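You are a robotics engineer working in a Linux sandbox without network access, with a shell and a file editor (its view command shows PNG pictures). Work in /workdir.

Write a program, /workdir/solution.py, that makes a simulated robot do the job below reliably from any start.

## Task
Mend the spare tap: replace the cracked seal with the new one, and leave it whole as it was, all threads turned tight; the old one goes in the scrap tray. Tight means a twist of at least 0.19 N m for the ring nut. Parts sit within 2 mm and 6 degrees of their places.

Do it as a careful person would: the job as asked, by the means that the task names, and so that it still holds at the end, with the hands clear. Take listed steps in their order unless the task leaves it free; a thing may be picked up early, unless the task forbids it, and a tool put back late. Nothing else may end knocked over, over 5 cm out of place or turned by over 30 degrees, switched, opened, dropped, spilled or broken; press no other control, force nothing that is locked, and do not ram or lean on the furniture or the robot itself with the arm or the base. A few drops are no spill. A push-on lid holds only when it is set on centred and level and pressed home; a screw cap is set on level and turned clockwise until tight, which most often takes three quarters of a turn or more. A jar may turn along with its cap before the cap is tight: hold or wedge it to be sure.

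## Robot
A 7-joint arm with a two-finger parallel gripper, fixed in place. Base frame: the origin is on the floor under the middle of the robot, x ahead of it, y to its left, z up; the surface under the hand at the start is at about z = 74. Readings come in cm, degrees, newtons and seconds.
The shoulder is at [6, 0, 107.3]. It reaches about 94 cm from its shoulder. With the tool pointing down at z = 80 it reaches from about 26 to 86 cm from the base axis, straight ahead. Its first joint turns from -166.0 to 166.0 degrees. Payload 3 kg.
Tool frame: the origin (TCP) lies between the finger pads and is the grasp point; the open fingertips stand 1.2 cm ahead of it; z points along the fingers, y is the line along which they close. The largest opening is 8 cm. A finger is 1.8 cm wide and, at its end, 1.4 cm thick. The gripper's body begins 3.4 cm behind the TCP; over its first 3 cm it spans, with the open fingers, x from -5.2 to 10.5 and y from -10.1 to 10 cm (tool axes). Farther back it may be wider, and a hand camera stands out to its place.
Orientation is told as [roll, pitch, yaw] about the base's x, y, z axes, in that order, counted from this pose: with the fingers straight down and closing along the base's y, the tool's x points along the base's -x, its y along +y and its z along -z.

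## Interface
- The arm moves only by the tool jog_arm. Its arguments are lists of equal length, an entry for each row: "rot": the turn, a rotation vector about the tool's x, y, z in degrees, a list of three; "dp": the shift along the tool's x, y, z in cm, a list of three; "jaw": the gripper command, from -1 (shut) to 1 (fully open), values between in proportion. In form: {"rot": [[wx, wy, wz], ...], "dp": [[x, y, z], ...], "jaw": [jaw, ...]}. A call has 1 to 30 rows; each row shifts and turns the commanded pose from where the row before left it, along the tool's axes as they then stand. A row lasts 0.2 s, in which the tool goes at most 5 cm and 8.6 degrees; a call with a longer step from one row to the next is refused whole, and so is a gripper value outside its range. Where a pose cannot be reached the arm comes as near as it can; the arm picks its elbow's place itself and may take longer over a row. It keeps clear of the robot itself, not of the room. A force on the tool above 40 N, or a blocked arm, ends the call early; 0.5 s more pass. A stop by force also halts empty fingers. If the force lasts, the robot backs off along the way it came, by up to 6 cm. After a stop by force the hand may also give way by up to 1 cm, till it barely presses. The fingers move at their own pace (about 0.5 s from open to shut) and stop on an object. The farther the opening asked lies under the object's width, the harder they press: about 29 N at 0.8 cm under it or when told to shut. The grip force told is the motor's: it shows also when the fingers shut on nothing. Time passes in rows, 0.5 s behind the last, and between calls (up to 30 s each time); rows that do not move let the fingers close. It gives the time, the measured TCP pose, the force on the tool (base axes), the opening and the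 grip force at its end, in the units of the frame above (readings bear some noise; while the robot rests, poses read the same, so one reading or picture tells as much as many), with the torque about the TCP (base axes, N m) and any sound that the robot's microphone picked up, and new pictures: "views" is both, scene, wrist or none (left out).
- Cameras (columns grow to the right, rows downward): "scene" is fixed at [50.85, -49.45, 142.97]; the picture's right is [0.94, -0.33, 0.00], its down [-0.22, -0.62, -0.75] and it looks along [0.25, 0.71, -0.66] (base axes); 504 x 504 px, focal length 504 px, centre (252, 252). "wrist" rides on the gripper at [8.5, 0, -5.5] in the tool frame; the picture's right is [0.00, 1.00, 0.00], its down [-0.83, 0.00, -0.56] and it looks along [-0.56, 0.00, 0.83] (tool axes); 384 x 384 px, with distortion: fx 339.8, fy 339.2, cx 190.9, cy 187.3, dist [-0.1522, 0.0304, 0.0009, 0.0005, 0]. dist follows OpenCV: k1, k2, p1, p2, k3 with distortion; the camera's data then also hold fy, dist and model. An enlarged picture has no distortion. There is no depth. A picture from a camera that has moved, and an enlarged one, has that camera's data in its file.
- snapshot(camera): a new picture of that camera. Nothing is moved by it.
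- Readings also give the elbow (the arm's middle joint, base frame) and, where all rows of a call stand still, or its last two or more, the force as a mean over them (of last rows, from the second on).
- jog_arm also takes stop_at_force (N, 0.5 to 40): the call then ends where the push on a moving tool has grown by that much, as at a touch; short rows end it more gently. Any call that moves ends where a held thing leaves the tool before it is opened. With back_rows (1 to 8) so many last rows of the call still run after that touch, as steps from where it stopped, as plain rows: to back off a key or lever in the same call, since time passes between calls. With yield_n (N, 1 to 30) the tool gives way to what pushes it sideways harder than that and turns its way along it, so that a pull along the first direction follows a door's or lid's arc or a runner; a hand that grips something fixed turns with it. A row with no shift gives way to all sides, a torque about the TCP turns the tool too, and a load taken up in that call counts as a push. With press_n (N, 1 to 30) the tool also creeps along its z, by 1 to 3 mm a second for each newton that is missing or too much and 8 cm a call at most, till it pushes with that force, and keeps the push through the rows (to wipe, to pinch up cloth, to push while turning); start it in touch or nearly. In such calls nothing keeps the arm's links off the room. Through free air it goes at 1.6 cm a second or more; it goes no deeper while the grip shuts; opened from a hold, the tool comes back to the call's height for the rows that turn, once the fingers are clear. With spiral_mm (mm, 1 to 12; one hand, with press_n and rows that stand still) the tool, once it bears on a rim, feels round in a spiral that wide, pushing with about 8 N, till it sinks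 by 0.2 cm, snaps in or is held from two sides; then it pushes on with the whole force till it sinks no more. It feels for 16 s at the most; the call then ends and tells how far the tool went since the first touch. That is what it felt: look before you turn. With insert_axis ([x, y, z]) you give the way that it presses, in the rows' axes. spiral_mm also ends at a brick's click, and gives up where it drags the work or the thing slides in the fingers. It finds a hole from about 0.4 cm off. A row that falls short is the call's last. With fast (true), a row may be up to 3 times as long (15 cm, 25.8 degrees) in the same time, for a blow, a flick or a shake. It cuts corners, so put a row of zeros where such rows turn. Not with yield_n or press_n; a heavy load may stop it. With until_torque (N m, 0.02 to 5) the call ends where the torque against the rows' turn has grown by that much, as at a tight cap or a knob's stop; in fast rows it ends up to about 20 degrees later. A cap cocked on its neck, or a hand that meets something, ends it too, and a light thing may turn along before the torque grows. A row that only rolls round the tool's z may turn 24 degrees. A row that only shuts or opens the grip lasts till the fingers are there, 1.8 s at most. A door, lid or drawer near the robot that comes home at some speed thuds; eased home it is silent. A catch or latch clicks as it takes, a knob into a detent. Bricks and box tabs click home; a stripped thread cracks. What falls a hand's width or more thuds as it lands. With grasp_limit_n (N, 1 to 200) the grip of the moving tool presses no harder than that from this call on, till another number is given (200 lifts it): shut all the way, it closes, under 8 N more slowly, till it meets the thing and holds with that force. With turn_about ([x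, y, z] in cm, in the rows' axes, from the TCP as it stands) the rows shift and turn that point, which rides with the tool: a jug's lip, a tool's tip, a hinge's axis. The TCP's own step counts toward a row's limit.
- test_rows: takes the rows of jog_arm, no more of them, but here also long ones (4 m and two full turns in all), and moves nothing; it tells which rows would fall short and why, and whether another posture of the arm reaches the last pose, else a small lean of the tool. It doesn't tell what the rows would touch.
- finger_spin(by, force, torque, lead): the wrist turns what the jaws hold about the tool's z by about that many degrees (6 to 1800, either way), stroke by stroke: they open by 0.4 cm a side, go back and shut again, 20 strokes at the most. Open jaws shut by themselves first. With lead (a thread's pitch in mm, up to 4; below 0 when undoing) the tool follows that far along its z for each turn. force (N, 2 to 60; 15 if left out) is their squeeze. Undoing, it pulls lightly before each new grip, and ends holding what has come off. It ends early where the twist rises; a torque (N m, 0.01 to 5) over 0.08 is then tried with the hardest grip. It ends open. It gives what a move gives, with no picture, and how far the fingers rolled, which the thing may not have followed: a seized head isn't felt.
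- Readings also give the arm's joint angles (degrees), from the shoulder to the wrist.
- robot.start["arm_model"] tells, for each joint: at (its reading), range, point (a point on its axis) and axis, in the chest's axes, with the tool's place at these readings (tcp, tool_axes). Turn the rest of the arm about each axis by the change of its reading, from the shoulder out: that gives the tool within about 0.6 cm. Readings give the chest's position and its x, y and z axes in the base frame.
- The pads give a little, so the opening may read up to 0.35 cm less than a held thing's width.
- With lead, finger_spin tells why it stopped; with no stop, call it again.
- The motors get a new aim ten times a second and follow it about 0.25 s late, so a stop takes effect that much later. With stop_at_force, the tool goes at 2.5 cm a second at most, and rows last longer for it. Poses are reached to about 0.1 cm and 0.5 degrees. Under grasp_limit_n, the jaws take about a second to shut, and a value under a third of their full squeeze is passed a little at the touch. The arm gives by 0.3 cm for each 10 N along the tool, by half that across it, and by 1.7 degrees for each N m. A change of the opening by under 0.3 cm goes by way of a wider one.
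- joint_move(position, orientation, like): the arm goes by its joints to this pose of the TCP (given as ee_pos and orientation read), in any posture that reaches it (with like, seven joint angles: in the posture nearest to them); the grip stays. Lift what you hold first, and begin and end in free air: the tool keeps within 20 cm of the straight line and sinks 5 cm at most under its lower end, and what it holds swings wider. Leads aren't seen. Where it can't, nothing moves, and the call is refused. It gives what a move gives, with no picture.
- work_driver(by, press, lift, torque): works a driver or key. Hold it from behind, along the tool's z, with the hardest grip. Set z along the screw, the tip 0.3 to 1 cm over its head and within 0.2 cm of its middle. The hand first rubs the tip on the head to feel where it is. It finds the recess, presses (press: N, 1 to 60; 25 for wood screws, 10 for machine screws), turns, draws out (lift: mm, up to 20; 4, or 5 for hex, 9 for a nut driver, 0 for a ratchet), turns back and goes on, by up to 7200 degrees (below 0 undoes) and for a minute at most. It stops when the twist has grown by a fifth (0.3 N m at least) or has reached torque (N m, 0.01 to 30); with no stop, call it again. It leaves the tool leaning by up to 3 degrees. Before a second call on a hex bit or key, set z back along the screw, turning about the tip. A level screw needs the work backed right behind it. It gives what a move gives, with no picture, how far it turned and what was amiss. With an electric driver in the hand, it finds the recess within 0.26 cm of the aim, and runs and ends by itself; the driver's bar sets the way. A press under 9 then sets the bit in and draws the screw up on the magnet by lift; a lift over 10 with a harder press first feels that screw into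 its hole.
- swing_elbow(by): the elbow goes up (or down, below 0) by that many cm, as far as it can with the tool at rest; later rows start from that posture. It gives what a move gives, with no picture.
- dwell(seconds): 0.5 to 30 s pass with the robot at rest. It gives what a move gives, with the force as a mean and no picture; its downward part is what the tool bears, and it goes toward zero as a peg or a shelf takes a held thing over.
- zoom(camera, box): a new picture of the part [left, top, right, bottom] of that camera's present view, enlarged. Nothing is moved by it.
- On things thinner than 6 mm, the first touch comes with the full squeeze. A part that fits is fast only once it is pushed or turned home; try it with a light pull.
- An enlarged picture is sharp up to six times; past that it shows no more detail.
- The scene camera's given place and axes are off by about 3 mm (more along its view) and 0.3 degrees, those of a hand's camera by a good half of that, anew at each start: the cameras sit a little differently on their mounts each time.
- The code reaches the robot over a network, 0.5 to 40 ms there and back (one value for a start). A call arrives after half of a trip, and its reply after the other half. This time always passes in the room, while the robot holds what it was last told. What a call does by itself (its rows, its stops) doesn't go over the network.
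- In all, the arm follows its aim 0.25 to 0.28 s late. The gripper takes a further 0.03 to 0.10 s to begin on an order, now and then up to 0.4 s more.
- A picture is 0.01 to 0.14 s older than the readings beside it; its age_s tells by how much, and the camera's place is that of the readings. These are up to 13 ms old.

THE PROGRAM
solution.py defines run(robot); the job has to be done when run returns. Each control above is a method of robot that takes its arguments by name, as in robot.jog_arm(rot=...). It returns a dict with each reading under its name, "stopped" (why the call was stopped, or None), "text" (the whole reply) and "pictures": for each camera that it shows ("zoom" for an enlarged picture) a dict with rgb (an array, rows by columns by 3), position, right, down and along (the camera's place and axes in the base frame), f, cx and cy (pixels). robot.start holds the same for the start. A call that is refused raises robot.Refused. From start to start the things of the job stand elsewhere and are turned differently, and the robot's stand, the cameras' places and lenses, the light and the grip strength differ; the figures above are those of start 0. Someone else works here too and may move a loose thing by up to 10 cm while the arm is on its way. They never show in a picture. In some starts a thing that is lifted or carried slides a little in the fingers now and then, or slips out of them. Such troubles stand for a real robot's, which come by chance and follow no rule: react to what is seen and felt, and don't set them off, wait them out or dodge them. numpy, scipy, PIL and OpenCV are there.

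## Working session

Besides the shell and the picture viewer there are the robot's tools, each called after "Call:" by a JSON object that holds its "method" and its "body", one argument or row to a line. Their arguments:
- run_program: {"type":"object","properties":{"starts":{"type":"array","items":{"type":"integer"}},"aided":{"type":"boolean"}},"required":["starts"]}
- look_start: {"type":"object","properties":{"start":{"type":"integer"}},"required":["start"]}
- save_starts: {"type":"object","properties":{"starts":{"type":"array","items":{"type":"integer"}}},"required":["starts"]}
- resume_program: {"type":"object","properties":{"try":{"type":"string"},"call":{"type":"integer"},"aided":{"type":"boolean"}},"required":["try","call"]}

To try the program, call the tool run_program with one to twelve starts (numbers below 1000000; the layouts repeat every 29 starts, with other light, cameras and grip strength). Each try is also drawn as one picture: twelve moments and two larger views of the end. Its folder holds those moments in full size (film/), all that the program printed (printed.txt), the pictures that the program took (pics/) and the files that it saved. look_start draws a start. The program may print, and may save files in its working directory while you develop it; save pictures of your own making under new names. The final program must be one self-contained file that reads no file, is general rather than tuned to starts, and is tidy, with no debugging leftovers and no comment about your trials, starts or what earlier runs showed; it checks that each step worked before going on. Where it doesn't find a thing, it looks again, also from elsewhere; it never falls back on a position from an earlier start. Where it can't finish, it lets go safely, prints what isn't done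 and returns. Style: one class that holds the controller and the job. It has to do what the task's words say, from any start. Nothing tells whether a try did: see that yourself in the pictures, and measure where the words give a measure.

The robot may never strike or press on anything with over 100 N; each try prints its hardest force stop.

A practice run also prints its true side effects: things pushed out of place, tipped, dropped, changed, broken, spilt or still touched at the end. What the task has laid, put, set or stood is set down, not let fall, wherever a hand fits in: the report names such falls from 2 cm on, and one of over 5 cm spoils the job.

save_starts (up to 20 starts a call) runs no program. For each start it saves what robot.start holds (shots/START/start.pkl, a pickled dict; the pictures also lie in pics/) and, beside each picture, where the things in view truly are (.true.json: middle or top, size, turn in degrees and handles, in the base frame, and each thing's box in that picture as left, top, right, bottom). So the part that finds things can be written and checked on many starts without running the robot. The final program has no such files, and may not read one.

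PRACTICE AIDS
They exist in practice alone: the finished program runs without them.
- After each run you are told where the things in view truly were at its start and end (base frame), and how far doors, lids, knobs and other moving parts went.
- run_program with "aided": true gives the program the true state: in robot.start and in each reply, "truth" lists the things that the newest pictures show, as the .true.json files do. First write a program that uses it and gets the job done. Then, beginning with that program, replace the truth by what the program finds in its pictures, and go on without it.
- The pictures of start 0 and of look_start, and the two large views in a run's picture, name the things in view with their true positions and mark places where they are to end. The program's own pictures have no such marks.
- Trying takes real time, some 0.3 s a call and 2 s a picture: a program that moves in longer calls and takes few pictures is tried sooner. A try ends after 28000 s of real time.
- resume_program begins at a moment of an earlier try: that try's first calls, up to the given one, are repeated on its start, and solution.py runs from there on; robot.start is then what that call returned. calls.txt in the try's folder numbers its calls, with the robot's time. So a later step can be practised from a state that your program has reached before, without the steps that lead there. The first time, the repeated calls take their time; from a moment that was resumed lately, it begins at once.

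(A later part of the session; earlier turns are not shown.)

Call:
{"method": "run_program", "body": {
  "starts": [3481,3484,3487,3488,3491,3494,3495,3496,3498,3501,3504,3506],
  "aided": true
}}

```text
start 3481: the program ran to its end; ended at 683 s after 462 calls; force stops 0; side effects: none; picture: runs/071_start3481/film.png
truly, at the start (base frame, cm): tap body middle [66.1, 26.8, 82.2], turned -121.0 degrees; new seal middle [68.5, 3.3, 74.5], turned 135.0 degrees; tap spout middle [60.8, 30.0, 82.7], turned -121.0 degrees; glide ring middle [66.0, 26.8, 85.0], turned -121.0 degrees; cover ring middle [66.1, 26.8, 87.9], turned -121.0 degrees; tap lever middle [63.7, 28.2, 90.0], turned -121.0 degrees; ring nut middle [66.1, 26.8, 86.4], turned -121.0 degrees; cracked seal middle [66.1, 26.8, 79.0], turned -121.0 degrees; scrap top [48.4, 15.0, 74.4], turned 179.0 degrees; scrap tray middle [48.4, 15.0, 75.2], turned 179.0 degrees; soap bottle middle [55.0, -29.0, 79.4], turned -90.0 degrees
truly, at the end (base frame, cm): tap body middle [66.1, 26.8, 82.2], turned -121.0 degrees; new seal middle [66.1, 26.7, 79.0], turned 132.0 degrees; tap spout middle [60.8, 29.9, 82.7], turned -121.0 degrees; glide ring middle [66.1, 26.7, 85.0], turned -121.0 degrees; cover ring middle [66.0, 26.7, 87.9], turned -121.0 degrees; tap lever middle [63.7, 28.2, 90.0], turned -121.0 degrees; ring nut middle [66.1, 26.8, 86.4], turned -161.0 degrees; cracked seal middle [47.6, 15.6, 74.9], turned -125.0 degrees; scrap top [48.4, 15.0, 74.4], turned 179.0 degrees; scrap tray middle [48.4, 15.0, 75.2], turned 179.0 degrees; leaflet middle [91.4, 23.5, 87.3], turned -91.0 degrees
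Trying to put back the nut: the fingers shut to 0.0 cm instead of on the nut
The tap is whole again with its new seal, and the old seal lies in the tray.

start 3484: the program ran to its end; ended at 612 s after 400 calls; force stops 0; side effects: none; picture: runs/071_start3484/film.png
truly, at the start (base frame, cm): tap body middle [66.6, 19.5, 82.2], turned -127.0 degrees; new seal middle [55.2, -0.2, 74.5], turned 50.0 degrees; tap spout middle [61.6, 23.2, 82.7], turned -127.0 degrees; glide ring middle [66.6, 19.5, 85.0], turned -127.0 degrees; cover ring middle [66.6, 19.5, 87.9], turned -127.0 degrees; tap lever middle [64.4, 21.1, 90.0], turned -127.0 degrees; ring nut middle [66.6, 19.5, 86.4], turned -127.0 degrees; cracked seal middle [66.6, 19.5, 79.0], turned -127.0 degrees; scrap top [68.8, -6.2, 74.4], turned -59.0 degrees
truly, at the end (base frame, cm): tap body middle [66.6, 19.4, 82.2], turned -127.0 degrees; new seal middle [66.6, 19.4, 79.0], turned 66.0 degrees; tap spout middle [61.8, 23.2, 82.7], turned -129.0 degrees; glide ring middle [66.6, 19.4, 85.0], turned -128.0 degrees; cover ring middle [66.7, 19.5, 87.9], turned -128.0 degrees; tap lever middle [64.4, 21.1, 90.0], turned -127.0 degrees; ring nut middle [66.6, 19.4, 86.4], turned -136.0 degrees; cracked seal middle [68.3, -5.8, 74.9], turned -131.0 degrees; scrap top [68.9, -6.2, 74.4], turned -59.0 degrees; leaflet middle [91.8, 10.5, 87.3], turned -86.0 degrees; scrap tray middle [68.9, -6.2, 75.2], turned -59.0 degrees
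The tap is whole again with its new seal, and the old seal lies in the tray.

start 3487: the program ran to its end; ended at 627 s after 405 calls; force stops 0; side effects: none; picture: runs/071_start3487/film.png
truly, at the start (base frame, cm): tap body middle [9.0, 69.9, 82.2], turned -100.0 degrees; new seal middle [14.8, 49.7, 74.5], turned 22.0 degrees; tap spout middle [2.9, 71.0, 82.7], turned -100.0 degrees; glide ring middle [8.9, 70.0, 85.0], turned -100.0 degrees; cover ring middle [9.0, 69.9, 87.9], turned -100.0 degrees; tap lever middle [6.3, 70.4, 90.0], turned -100.0 degrees; ring nut middle [9.0, 69.9, 86.4], turned -100.0 degrees; cracked seal middle [9.0, 69.9, 79.0], turned -100.0 degrees; scrap top [28.8, 61.8, 74.4], turned -57.0 degrees; soap bottle middle [41.7, 36.1, 79.4], turned -45.0 degrees; pump collar middle [37.5, 27.6, 75.4], turned -45.0 degrees; scrap tray middle [28.8, 61.8, 75.2], turned -57.0 degrees
truly, at the end (base frame, cm): tap body middle [9.0, 69.9, 82.2], turned -99.0 degrees; new seal middle [9.0, 69.9, 79.0], turned 45.0 degrees; tap spout middle [3.0, 71.1, 82.7], turned -101.0 degrees; glide ring middle [9.1, 69.9, 85.0], turned -101.0 degrees; cover ring middle [9.0, 69.9, 87.9], turned -100.0 degrees; tap lever middle [6.3, 70.4, 90.0], turned -99.0 degrees; ring nut middle [9.0, 69.9, 86.4], turned -139.0 degrees; cracked seal middle [28.1, 61.5, 74.9], turned -118.0 degrees; scrap top [28.8, 61.8, 74.4], turned -58.0 degrees; scrap tray middle [28.8, 61.8, 75.2], turned -58.0 degrees; leaflet middle [32.1, 93.4, 87.3], turned -53.0 degrees
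Trying to put back the nut: the fingers shut to 0.0 cm instead of on the nut
The tap is whole again with its new seal, and the old seal lies in the tray.

start 3488: the program ran to its end; ended at 652 s after 428 calls; force stops 0; side effects: none; picture: runs/071_start3488/film.png
truly, at the start (base frame, cm): tap body middle [52.7, 45.8, 82.2], turned -101.0 degrees; new seal middle [41.5, 25.6, 74.5], turned 12.0 degrees; tap spout middle [46.7, 47.0, 82.7], turned -101.0 degrees; glide ring middle [52.7, 45.8, 85.0], turned -101.0 degrees; cover ring middle [52.7, 45.8, 87.9], turned -101.0 degrees; tap lever middle [50.0, 46.4, 90.0], turned -101.0 degrees; ring nut middle [52.7, 45.8, 86.4], turned -101.0 degrees; cracked seal middle [52.7, 45.8, 79.0], turned -101.0 degrees; scrap top [56.9, 18.1, 74.4], turned -93.0 degrees; soap bottle middle [45.0, -4.0, 79.4], turned -90.0 degrees; pump barrel middle [59.0, -15.5, 81.4], turned -90.0 degrees; sponge fin middle [52.2, -15.5, 79.9], turned -90.0 degrees; pump spring middle [53.0, -10.3, 76.7], turned -90.0 degrees; pump collar middle [36.0, -7.0, 75.4], turned -90.0 degrees; pump piston middle [59.0, -10.3, 77.5], turned -90.0 degrees; neck seal middle [44.0, -15.0, 74.4], turned -90.0 degrees
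truly, at the end (base frame, cm): tap body middle [52.7, 45.8, 82.2], turned -101.0 degrees; new seal middle [52.8, 45.8, 79.0], turned 83.0 degrees; tap spout middle [46.7, 47.0, 82.7], turned -102.0 degrees; glide ring middle [52.8, 45.7, 85.0], turned -102.0 degrees; cover ring middle [52.7, 45.8, 87.9], turned -101.0 degrees; tap lever middle [50.0, 46.4, 90.0], turned -101.0 degrees; ring nut middle [52.7, 45.8, 86.4], turned -77.0 degrees; cracked seal middle [56.5, 18.4, 74.9], turned -126.0 degrees; scrap top [56.9, 18.1, 74.4], turned -93.0 degrees; leaflet middle [79.1, 44.1, 87.3], turned -105.0 degrees; scrap tray middle [56.9, 18.1, 75.2], turned -93.0 degrees
Trying to fit the new seal: the fingers shut to 0.0 cm instead of on the new seal
The tap is whole again with its new seal, and the old seal lies in the tray.

start 3491: the program ran to its end; ended at 616 s after 399 calls; force stops 0; side effects: none; picture: runs/071_start3491/film.png
truly, at the start (base frame, cm): tap body middle [16.8, 66.2, 82.2], turned -104.0 degrees; new seal middle [28.7, 51.5, 74.5], turned 141.0 degrees; tap spout middle [10.7, 67.6, 82.7], turned -104.0 degrees; glide ring middle [16.7, 66.2, 85.0], turned -104.0 degrees; cover ring middle [16.8, 66.2, 87.9], turned -104.0 degrees; tap lever middle [14.1, 66.8, 90.0], turned -104.0 degrees; ring nut middle [16.8, 66.2, 86.4], turned -104.0 degrees; cracked seal middle [16.8, 66.2, 79.0], turned -104.0 degrees; scrap top [41.2, 60.5, 74.4], turned -34.0 degrees
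truly, at the end (base frame, cm): tap body middle [16.8, 66.2, 82.2], turned -104.0 degrees; new seal middle [16.8, 66.1, 79.0], turned 158.0 degrees; tap spout middle [10.8, 67.7, 82.7], turned -105.0 degrees; glide ring middle [16.8, 66.1, 85.0], turned -106.0 degrees; cover ring middle [16.7, 66.1, 87.9], turned -104.0 degrees; tap lever middle [14.1, 66.8, 90.0], turned -104.0 degrees; ring nut middle [16.8, 66.2, 86.4], turned -70.0 degrees; cracked seal middle [40.2, 60.4, 74.9], turned -127.0 degrees; scrap top [41.2, 60.6, 74.4], turned -34.0 degrees; scrap tray middle [41.2, 60.6, 75.2], turned -34.0 degrees
The tap is whole again with its new seal, and the old seal lies in the tray.

start 3494: the program ran to its end; ended at 1012 s after 622 calls; force stops 0; side effects: none; picture: runs/071_start3494/film.png
truly, at the start (base frame, cm): tap body middle [59.8, 30.8, 82.2], turned -48.0 degrees; new seal middle [49.1, 10.1, 74.5], turned 102.0 degrees; tap spout middle [55.1, 26.6, 82.7], turned -48.0 degrees; glide ring middle [59.7, 30.7, 85.0], turned -48.0 degrees; cover ring middle [59.8, 30.8, 87.9], turned -48.0 degrees; tap lever middle [57.7, 28.9, 90.0], turned -48.0 degrees; ring nut middle [59.8, 30.8, 86.4], turned -48.0 degrees; cracked seal middle [59.8, 30.8, 79.0], turned -48.0 degrees; scrap top [62.5, 1.7, 74.4], turned -72.0 degrees; scrap tray middle [62.5, 1.7, 75.2], turned -72.0 degrees
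truly, at the end (base frame, cm): tap body middle [59.8, 30.8, 82.2], turned -48.0 degrees; new seal middle [59.8, 30.8, 79.0], turned -48.0 degrees; tap spout middle [55.2, 26.7, 82.7], turned -48.0 degrees; glide ring middle [59.8, 30.8, 85.0], turned -48.0 degrees; cover ring middle [59.7, 30.8, 87.9], turned -49.0 degrees; tap lever middle [57.7, 28.9, 90.0], turned -48.0 degrees; ring nut middle [59.8, 30.8, 86.4], turned -52.0 degrees; cracked seal middle [62.2, 2.4, 74.9], turned -48.0 degrees; scrap top [62.5, 1.7, 74.4], turned -72.0 degrees; scrap tray middle [62.5, 1.7, 75.2], turned -72.0 degrees; leaflet middle [82.7, 7.4, 87.3], turned -93.0 degrees
Trying to take off the lever: the lever left the fingers
Trying to take off the lever: the lever could not be picked up
Trying to take off the lever: the fingers shut on nothing instead of on the lever
The tap is whole again with its new seal, and the old seal lies in the tray.

start 3495: the program ran to its end; ended at 587 s after 380 calls; force stops 0; side effects: none; picture: runs/071_start3495/film.png
truly, at the start (base frame, cm): tap body middle [56.5, 54.7, 82.2], turned -56.0 degrees; new seal middle [52.5, 30.8, 74.5], turned 141.0 degrees; tap spout middle [51.3, 51.2, 82.7], turned -56.0 degrees; glide ring middle [56.4, 54.6, 85.0], turned -56.0 degrees; cover ring middle [56.5, 54.7, 87.9], turned -56.0 degrees; tap lever middle [54.2, 53.1, 90.0], turned -56.0 degrees; ring nut middle [56.5, 54.7, 86.4], turned -56.0 degrees; cracked seal middle [56.5, 54.7, 79.0], turned -56.0 degrees; scrap top [64.7, 36.2, 74.4], turned -89.0 degrees
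truly, at the end (base frame, cm): tap body middle [56.5, 54.7, 82.2], turned -55.0 degrees; new seal middle [56.4, 54.7, 79.0], turned 125.0 degrees; tap spout middle [51.4, 51.2, 82.7], turned -56.0 degrees; glide ring middle [56.5, 54.7, 85.0], turned -55.0 degrees; cover ring middle [56.5, 54.7, 87.9], turned -55.0 degrees; tap lever middle [54.1, 53.1, 90.0], turned -55.0 degrees; ring nut middle [56.5, 54.7, 86.4], turned -93.0 degrees; cracked seal middle [64.1, 36.5, 74.9], turned -70.0 degrees; scrap top [64.7, 36.2, 74.4], turned -89.0 degrees; scrap tray middle [64.7, 36.2, 75.2], turned -89.0 degrees; soap bottle middle [50.0, 11.0, 79.4], turned -90.0 degrees
The tap is whole again with its new seal, and the old seal lies in the tray.

start 3496: the program ran to its end; ended at 639 s after 422 calls; force stops 0; side effects: none; picture: runs/071_start3496/film.png
truly, at the start (base frame, cm): tap body middle [62.5, 17.0, 82.2], turned -140.0 degrees; new seal middle [56.8, 1.8, 74.5], turned 100.0 degrees; tap spout middle [58.5, 21.8, 82.7], turned -140.0 degrees; glide ring middle [62.4, 17.1, 85.0], turned -140.0 degrees; cover ring middle [62.5, 17.0, 87.9], turned -140.0 degrees; tap lever middle [60.7, 19.2, 90.0], turned -140.0 degrees; ring nut middle [62.5, 17.0, 86.4], turned -140.0 degrees; cracked seal middle [62.5, 17.0, 79.0], turned -140.0 degrees; scrap top [67.8, -9.9, 74.4], turned -90.0 degrees
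truly, at the end (base frame, cm): tap body middle [62.5, 17.0, 82.2], turned -140.0 degrees; new seal middle [62.5, 16.9, 79.0], turned 24.0 degrees; tap spout middle [58.5, 21.7, 82.7], turned -140.0 degrees; glide ring middle [62.5, 16.9, 85.0], turned -142.0 degrees; cover ring middle [62.5, 17.0, 87.9], turned -157.0 degrees; tap lever middle [60.7, 19.1, 90.0], turned -140.0 degrees; ring nut middle [62.5, 17.0, 86.4], turned -154.0 degrees; cracked seal middle [67.3, -9.1, 74.9], turned -153.0 degrees; scrap top [67.8, -9.9, 74.4], turned -90.0 degrees; leaflet middle [93.0, 18.6, 87.3], turned -106.0 degrees; scrap tray middle [67.8, -9.9, 75.2], turned -90.0 degrees
Trying to put back the cover: the cover left the fingers
Trying to put back the cover: the cover left the fingers
The tap is whole again with its new seal, and the old seal lies in the tray.

start 3498: the program ran to its end; ended at 581 s after 365 calls; force stops 0; side effects: none; picture: runs/071_start3498/film.png
truly, at the start (base frame, cm): tap body middle [68.8, 23.8, 82.2], turned -146.0 degrees; new seal middle [62.0, 9.4, 74.5], turned -102.0 degrees; tap spout middle [65.3, 29.0, 82.7], turned -146.0 degrees; glide ring middle [68.7, 23.9, 85.0], turned -146.0 degrees; cover ring middle [68.8, 23.8, 87.9], turned -146.0 degrees; tap lever middle [67.2, 26.1, 90.0], turned -146.0 degrees; ring nut middle [68.8, 23.8, 86.4], turned -146.0 degrees; cracked seal middle [68.8, 23.8, 79.0], turned -146.0 degrees; scrap top [77.6, 3.9, 74.4], turned -102.0 degrees
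truly, at the end (base frame, cm): tap body middle [68.8, 23.8, 82.2], turned -146.0 degrees; new seal middle [68.8, 23.8, 79.0], turned -171.0 degrees; tap spout middle [65.4, 28.9, 82.7], turned -147.0 degrees; glide ring middle [68.8, 23.7, 85.0], turned -148.0 degrees; cover ring middle [68.8, 23.8, 87.9], turned -147.0 degrees; tap lever middle [67.3, 26.1, 90.0], turned -146.0 degrees; ring nut middle [68.8, 23.8, 86.4], turned 139.0 degrees; cracked seal middle [77.1, 4.5, 74.9], turned -164.0 degrees; scrap top [77.7, 4.0, 74.4], turned -102.0 degrees; scrap tray middle [77.7, 4.0, 75.2], turned -102.0 degrees
The tap is whole again with its new seal, and the old seal lies in the tray.

start 3501: the program ran to its end; ended at 618 s after 402 calls; force stops 0; side effects: none; picture: runs/071_start3501/film.png
truly, at the start (base frame, cm): tap body middle [77.6, -2.5, 82.2], turned -89.0 degrees; new seal middle [65.7, 7.3, 74.5], turned 8.0 degrees; tap spout middle [71.4, -2.6, 82.7], turned -89.0 degrees; glide ring middle [77.6, -2.5, 85.0], turned -89.0 degrees; cover ring middle [77.6, -2.5, 87.9], turned -89.0 degrees; tap lever middle [74.9, -2.5, 90.0], turned -89.0 degrees; ring nut middle [77.6, -2.5, 86.4], turned -89.0 degrees; cracked seal middle [77.6, -2.5, 79.0], turned -89.0 degrees; scrap top [63.1, -27.4, 74.4], turned 135.0 degrees
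truly, at the end (base frame, cm): tap body middle [77.6, -2.5, 82.2], turned -89.0 degrees; new seal middle [77.7, -2.5, 79.0], turned -9.0 degrees; tap spout middle [71.5, -2.6, 82.7], turned -89.0 degrees; glide ring middle [77.7, -2.5, 85.0], turned -89.0 degrees; cover ring middle [77.7, -2.4, 87.9], turned -89.0 degrees; tap lever middle [74.9, -2.5, 90.0], turned -89.0 degrees; ring nut middle [77.6, -2.5, 86.4], turned -171.0 degrees; cracked seal middle [62.8, -26.6, 74.9], turned -100.0 degrees; scrap top [63.1, -27.5, 74.4], turned 135.0 degrees; leaflet middle [97.5, 2.2, 87.3], turned -94.0 degrees; scrap tray middle [63.1, -27.5, 75.2], turned 135.0 degrees
Trying to fit the new seal: the new seal left the fingers
The tap is whole again with its new seal, and the old seal lies in the tray.

start 3504: the program ran to its end; ended at 588 s after 377 calls; force stops 0; side effects: none; picture: runs/071_start3504/film.png
truly, at the start (base frame, cm): tap body middle [63.4, 22.2, 82.2], turned -174.0 degrees; new seal middle [59.0, -11.7, 74.5], turned -4.0 degrees; tap spout middle [62.7, 28.4, 82.7], turned -174.0 degrees; glide ring middle [63.3, 22.3, 85.0], turned -174.0 degrees; cover ring middle [63.4, 22.2, 87.9], turned -174.0 degrees; tap lever middle [63.1, 25.0, 90.0], turned -174.0 degrees; ring nut middle [63.4, 22.2, 86.4], turned -174.0 degrees; cracked seal middle [63.4, 22.2, 79.0], turned -174.0 degrees; scrap top [70.2, 0.2, 74.4], turned -97.0 degrees; scrap tray middle [70.2, 0.2, 75.2], turned -97.0 degrees
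truly, at the end (base frame, cm): tap body middle [63.4, 22.2, 82.2], turned -174.0 degrees; new seal middle [63.4, 22.2, 79.0], turned 54.0 degrees; tap spout middle [63.0, 28.3, 82.7], turned -177.0 degrees; glide ring middle [63.3, 22.2, 85.0], turned -177.0 degrees; cover ring middle [63.4, 22.2, 87.9], turned -174.0 degrees; tap lever middle [63.0, 25.0, 90.0], turned -174.0 degrees; ring nut middle [63.4, 22.2, 86.4], turned -15.0 degrees; cracked seal middle [69.8, 0.6, 74.9], turned 169.0 degrees; scrap top [70.2, 0.2, 74.4], turned -97.0 degrees; scrap tray middle [70.2, 0.2, 75.2], turned -97.0 degrees
The tap is whole again with its new seal, and the old seal lies in the tray.

start 3506: the program ran to its end; ended at 577 s after 369 calls; force stops 0; side effects: none; picture: runs/071_start3506/film.png
truly, at the start (base frame, cm): tap body middle [63.9, 22.0, 82.2], turned -116.0 degrees; new seal middle [49.8, 10.1, 74.5], turned 82.0 degrees; tap spout middle [58.4, 24.7, 82.7], turned -116.0 degrees; glide ring middle [63.9, 22.0, 85.0], turned -116.0 degrees; cover ring middle [63.9, 22.0, 87.9], turned -116.0 degrees; tap lever middle [61.4, 23.2, 90.0], turned -116.0 degrees; ring nut middle [63.9, 22.0, 86.4], turned -116.0 degrees; cracked seal middle [63.9, 22.0, 79.0], turned -116.0 degrees; scrap top [61.9, -5.7, 74.4], turned -103.0 degrees
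truly, at the end (base frame, cm): tap body middle [64.0, 21.9, 82.2], turned -117.0 degrees; new seal middle [64.0, 21.9, 79.0], turned 88.0 degrees; tap spout middle [58.5, 24.8, 82.7], turned -118.0 degrees; glide ring middle [64.0, 21.9, 85.0], turned -118.0 degrees; cover ring middle [64.0, 21.9, 87.9], turned -121.0 degrees; tap lever middle [61.5, 23.2, 90.0], turned -117.0 degrees; ring nut middle [64.0, 21.9, 86.4], turned 91.0 degrees; cracked seal middle [61.4, -5.1, 74.9], turned -128.0 degrees; scrap top [62.0, -5.7, 74.4], turned -103.0 degrees; leaflet middle [89.1, 11.0, 87.3], turned -86.0 degrees; scrap tray middle [62.0, -5.7, 75.2], turned -103.0 degrees
The tap is whole again with its new seal, and the old seal lies in the tray.
```

```bash
cd /workdir; ls | head -80; cat build.sh; cat rl.sh; ./rl.sh 071_start3494 55 60 | cut -c1-220 | head -100
```

```text
base.py
build.sh
chk.py
dims.py
ed.py
kin.py
lay.py
lg.sh
m.py
mk.sh
mont.py
off.py
pics
res.sh
rl.sh
runs
shots
solution.py
solution_v6.txt
solution_v7.txt
solution_v9.txt
src
src_v1
src_v10
src_v2
src_v3
src_v4
src_v5
src_v6
src_v7
src_v8
src_v9
start0
sv.py
t1.py
t10.py
t11.py
t12.py
t13.py
t14.py
t15.py
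t16.py
t17.py
t18.py
t19.py
t2.py
t20.py
t21.py
t22.py
t23.py
t24.py
t3.py
t30.py
t31.py
t32.py
t33.py
t4.py
t40.py
t5.py
t6.py
t7.py
t8.py
t9.py
tap.py
tmp
vis.py
#!/bin/bash
cd /workdir; cat src/a_head.py src/b_geom.py src/c_vision.py src/d_parts.py src/e_class.py > tap.py
if [ "$1" = dev ]; then cat tap.py src/dev.py $2 > solution.py; else cp tap.py solution.py; fi
python3 -m pyflakes tap.py 2>/dev/null; python3 -c "import ast;ast.parse(open('/workdir/solution.py').read())"
#!/bin/bash
# rl.sh run from [n] : recovery log
awk -v a=$2 '$1>=a' runs/$1/log.txt | grep -v -e ' fit o' -e '!! take_off' -e '!! put_on' -e clear_hand -e inspect_tap -e turn_nut -e parking_place -e release -e measure_hold -e ' hunt ' -e 'changed by as much' -e seen_on_tap -e give_way -e nut_is -e ' grasp ' | sed -E 's/  +/ /g; s/\[[0-9.]+s\]//' | cut -c1-175 | head -n ${3:-60}
 67.8 STOP [53.91 46.85 95.5 ] [0.0, 0.2, 0.5] [-0.02, -0.01, -0.03] 0.36 stopped in row 12: the held thing left the tool; the commanded pose is
 78.3 new_things v21 [[63.3, 44.0, 74.0]] 
 84.9 match lever [22, 23] 0.45/0 0.62/180 0.28/90 0.24/90 o007
 84.9 examine lever [63.34 43.96 74.01] True [61.25 44.61 76.79] az -28.7 lean 180 TRUE [63.7, 43.1, 75.4] yaw -119.0 tilt 180 [74.0, 76.8] 
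 107.2 seize lever w 1.58 tcp [65.64 42.22 75.43] F [1.0, 3.8, 1.5] q [34, 58, 1, 77, -1, 45, 20] 
 123.9 lay_out [58.06 49.37 79.29] 
 123.9 move_aside lever 
 123.9 turn_over lever 
 128.3 new_things v24 [[57.0, 47.8, 74.0]] 
 135.0 match lever [25, 26] 0.30/0 0.57/180 0.19/90 0.22/90 o009
 135.0 examine lever [57. 47.75 74.01] True [56.94 45.18 76.79] az 75.7 lean 180 TRUE [57.7, 47.7, 75.4] yaw -14.0 tilt 180 [74.0, 76.8] 
 159.1 seize lever w 3.87 tcp [56.91 45.18 75.44] F [0.0, 0.0, 0.1] q [52, 50, -12, 93, 14, 39, 93] 
 175.1 lay_out [53.65 46.72 79.52] 
 175.1 move_aside lever 
 175.1 turn_over lever 
 181.1 new_things v27 [[53.3, 49.3, 74.0]] 
 187.8 match lever [28, 29] 0.33/0 0.60/180 0.21/90 0.25/90 o011
 187.8 examine lever [53.29 49.3 74.01] True [53.71 46.98 76.79] az 107.5 lean 180 TRUE [52.9, 49.4, 75.4] yaw 19.0 tilt 180 [74.0, 76.8] 
 209.3 seize lever w 1.56 tcp [52.25 51.71 75.43] F [-0.5, 0.5, -0.4] q [47, 51, 2, 89, -2, 39, -58] 
 219.5 lay_out [52.25 51.61 79.34] 
 219.5 move_aside lever 
 219.5 turn_over lever 
 224.3 new_things v30 [[53.4, 49.3, 74.0]] 
 231.0 match lever [31, 32] 0.32/0 0.59/180 0.21/90 0.25/90 o013
 231.0 examine lever [53.37 49.3 74.01] True [53.75 46.91 76.79] az 106.3 lean 180 TRUE [53.0, 49.4, 75.4] yaw 17.0 tilt 180 [74.0, 76.8] 
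 252.6 seize lever w 1.57 tcp [52.34 51.62 75.46] F [-0.1, -0.5, -0.6] q [46, 51, 3, 89, -3, 39, -57] 
 263.1 lay_out [52.38 51.63 79.43] 
 263.1 move_aside lever 
 263.1 turn_over lever 
 267.9 new_things v33 [[53.5, 49.3, 74.0]] 
 274.6 match lever [34, 35] 0.32/0 0.60/180 0.21/90 0.24/90 o015
 274.6 examine lever [53.46 49.31 74.01] True [53.75 46.88 76.79] az 105.4 lean 180 TRUE [53.0, 49.4, 75.4] yaw 16.0 tilt 180 [74.0, 76.8] 
 295.9 seize lever w 1.57 tcp [52.4 51.74 75.36] F [-0.3, -0.6, -0.2] q [46, 52, 2, 89, -2, 40, -56] 
 306.1 lay_out [52.32 51.75 79.37] 
 306.1 move_aside lever 
 306.1 turn_over lever 
 310.8 new_things v36 [[53.5, 49.2, 74.0]] 
 317.5 match lever [37, 38] 0.32/0 0.59/180 0.20/90 0.24/90 o017
 317.5 examine lever [53.5 49.25 74.01] True [53.74 46.89 76.79] az 104.4 lean 180 TRUE [53.0, 49.4, 75.4] yaw 15.0 tilt 180 [74.0, 76.8] 
 345.1 seize lever w 1.56 tcp [52.5 51.78 75.44] F [-0.3, -1.2, -0.4] q [47, 52, 1, 89, -2, 40, -55] 
 355.5 lay_out [52.59 51.84 79.45] 
 355.5 move_aside lever 
 355.5 turn_over lever 
 360.2 new_things v41 [[53.6, 49.3, 74.0]] 
 366.9 match lever [42, 43] 0.32/0 0.58/180 0.21/90 0.24/90 o021
 366.9 examine lever [53.59 49.31 74.01] True [53.77 46.97 76.79] az 103.1 lean 180 TRUE [53.1, 49.5, 75.4] yaw 14.0 tilt 180 [74.0, 76.8] 
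 388.3 !! seize RuntimeError('the fingers shut on nothing instead of on the lever')
 388.3 !! move_aside RuntimeError('the fingers shut on nothing instead of on the lever')
 388.3 !! turn_over RuntimeError('the fingers shut on nothing instead of on the lever')
 398.4 new_things v46 [[46.0, 50.7, 74.0]] 
 405.7 match lever [47, 48] 0.29/0 0.58/180 0.24/90 0.23/90 o025
 405.7 examine lever [46.01 50.69 74.01] True [46.35 48.35 76.79] az 106.4 lean 180 TRUE [45.6, 50.8, 75.4] yaw 18.0 tilt 180 [74.0, 76.8] 
 420.2 seize lever w 3.90 tcp [46.33 48.17 75.88] F [-0.6, 0.1, -0.1] q [38, 42, 11, 112, 58, 22, -114] 
 446.1 lay_out [50.05 -5.41 80.04] 
 446.1 turn_over lever 
 451.8 new_things v49 [[50.6, -10.9, 74.0]] 
 458.1 match lever [50, 51] 0.52/0 0.37/180 0.26/90 0.24/90 o027
 458.1 examine lever [ 50.59 -10.91 74.01] True [50.59 -8.35 74.01] az -71.1 lean 0 TRUE [51.5, -11.1, 75.4] yaw 19.0 tilt 0 [74.0, 76.8] 
 466.8 confirm lever True [50.63 -8.35 74.01] az -71.2 TRUE [51.5, -11.1, 75.4] yaw 19.0 tilt 0 [74.0, 76.8] 
 492.4 confirm lever True [53.76 46.89 74.01] az -11.6 TRUE [56.5, 46.2, 75.4] yaw 78.0 tilt 0 [74.0, 76.8] 
```

```bash
cd /workdir; grep -n "    def " src/e_class.py; wc -l src/*.py
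```

```text
7:    def __init__(self, robot):
39:    def forward(self, joints):
49:    def solve(self, p, R, seed):
66:    def posture(self, p, R):
72:    def strains_along(self, path, joints):
81:    def strain_at(self, p, R):
85:    def bearing(self, point):
88:    def distance(self, points):
94:    def read(self, reply):
101:    def jog(self, spins, shifts, **options):
111:    def check_grip(self):
118:    def lose(self, name):
122:    def rest(self, rows=3):
125:    def line(self, p, R, step, spin=8.0, eased=True, rest=0, **options):
137:    def move(self, p, R, step=4.5, **options):
141:    def settle(self, p, R, within=0.05):
151:    def feel(self, p, R, force, step=0.5):
155:    def give_way(self):
166:    def rise(self, z):
175:    def travel(self, p, R):
187:    def legs_to(self, p, R):
195:    def arrived(self, p, R):
198:    def needs_swing(self, p, R):
204:    def swing_over(self, p, R):
219:    def swing_in_legs(self, goal):
224:    def swing(self, p, R, joints):
236:    def clear_mast(self):
247:    def open(self, opening=8.0):
252:    def squeeze(self, force):
258:    def view(self, picture, on_hand=True):
268:    def remounted(view, mount):
272:    def hand_view(self, reply, kind):
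279:    def photo(self):
282:    def close_up(self, point, radius):
291:    def look_from(self, point, distance, swing=0.0):
309:    def heights(self, without=()):
317:    def with_thing(self, heights, name, pose):
322:    def overhung(self, name):
326:    def clearance(self, p, R, opening=8.0, without=()):
329:    def gap_on(self, heights, places, R, opening=8.0):
338:    def map_room(self, views):
353:    def balks_at(self, p, R):
357:    def roomiest(self, choices, opening, without):
370:    def slanted_grips(self, centre, tilt, reach, swings=range(-165, 181, 15)):
376:    def shaft_grip(self):
381:    def tray_grip(self):
385:    def table_grip(self, name):
399:    def opening(name):
402:    def roomy_place(self, options, all_round=False):
432:    def parking_place(self):
444:    def seat(self, name):
448:    def on_tap(self, name):
451:    def held_pose(self):
454:    def tool_for(self, pose):
459:    def spot(self, views):
476:    def overview(self, bearings):
484:    def spot_lever(self, plates):
493:    def find_tap(self):
514:    def calibrate(self):
532:        def misfit(x):
547:    def plan_room(self):
564:    def spot_new_seal(self, view):
573:    def track_plate(self, view):
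584:    def shift_tap(self, pose):
590:    def inspect_tap(self, azimuth=None):
611:    def lever_from_dots(view, origin, reach):
617:    def recognise(self, name, view, pose, reach=1.5):
629:    def recognise_on_tap(self, name, view):
643:    def new_things(self, view):
654:    def examine(self, name, spot, reach, least):
667:    def hunt(self, name):
686:    def aim_pipe(self, view, reach):
691:    def confirm(self, name):
701:    def seen_on_tap(self, name):
720:    def caught_on_tap(self, name, views):
731:    def locate(self, name):
742:    def come_down(self, name, p, R, without):
752:    def grasp(self, name, p, R, without):
758:    def check_width(self, name, width):
763:    def take_hold(self, name):
770:    def measure_hold(self):
791:    def pick_up(self, name):
810:    def approach(self, name, p, R, opening):
820:    def reach_for(self, name, hunted):
833:    def held_height(self):
836:    def slide_to(self, height, force, step):
845:    def lift_off(self):
850:    def release(self, opening):
857:    def park(self):
877:    def lower_onto_tap(self, axes, depth):
882:        def tool_at(height, aside=(0, 0)):
902:    def press_home(self, force, doubt):
916:    def seize(self, name, p, R):
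926:    def lay_out(self, poses, path, later=()):
943:    def move_aside(self, name):
973:    def angle_on_tap(self, vector):
976:    def pipe_path(self, start, goal):
986:    def swivel(self, goal):
1007:    def swivel_from(self, name):
1023:    def turn_over(self, name):
1045:    def topple(self, name):
1060:    def fan_round_spout(self, p):
1069:    def dress_spout(self):
1096:    def fetch_glide_ring(self):
1114:    def twist(self, angle, lead, step=24, **options):
1120:    def roll_of_hand(self):
1124:    def reach_back(self, roll):
1131:    def turn_nut(self, angle, force, lead=PITCH, **options):
1140:    def nut_is_free(self):
1151:    def unscrew_nut(self):
1164:    def screw_on_nut(self):
1172:    def tighten_nut(self):
1187:    def fetch(self, name):
1212:    def take_off(self, name):
1218:    def scrap_old_seal(self):
1242:    def in_tray(self, name):
1246:    def follow_tray(self):
1262:    def fit_new_seal(self):
1290:    def put_on(self, name):
1311:    def seated(self, name):
1318:    def check_seated(self, name):
1324:    def clear_hand(self):
1341:    def steps(self):
1348:    def work(self):
     4 src/a0.py
    28 src/a_head.py
   102 src/b_geom.py
   155 src/c_vision.py
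   254 src/d_parts.py
   143 src/dev.py
  1371 src/e_class.py
  2057 total
```

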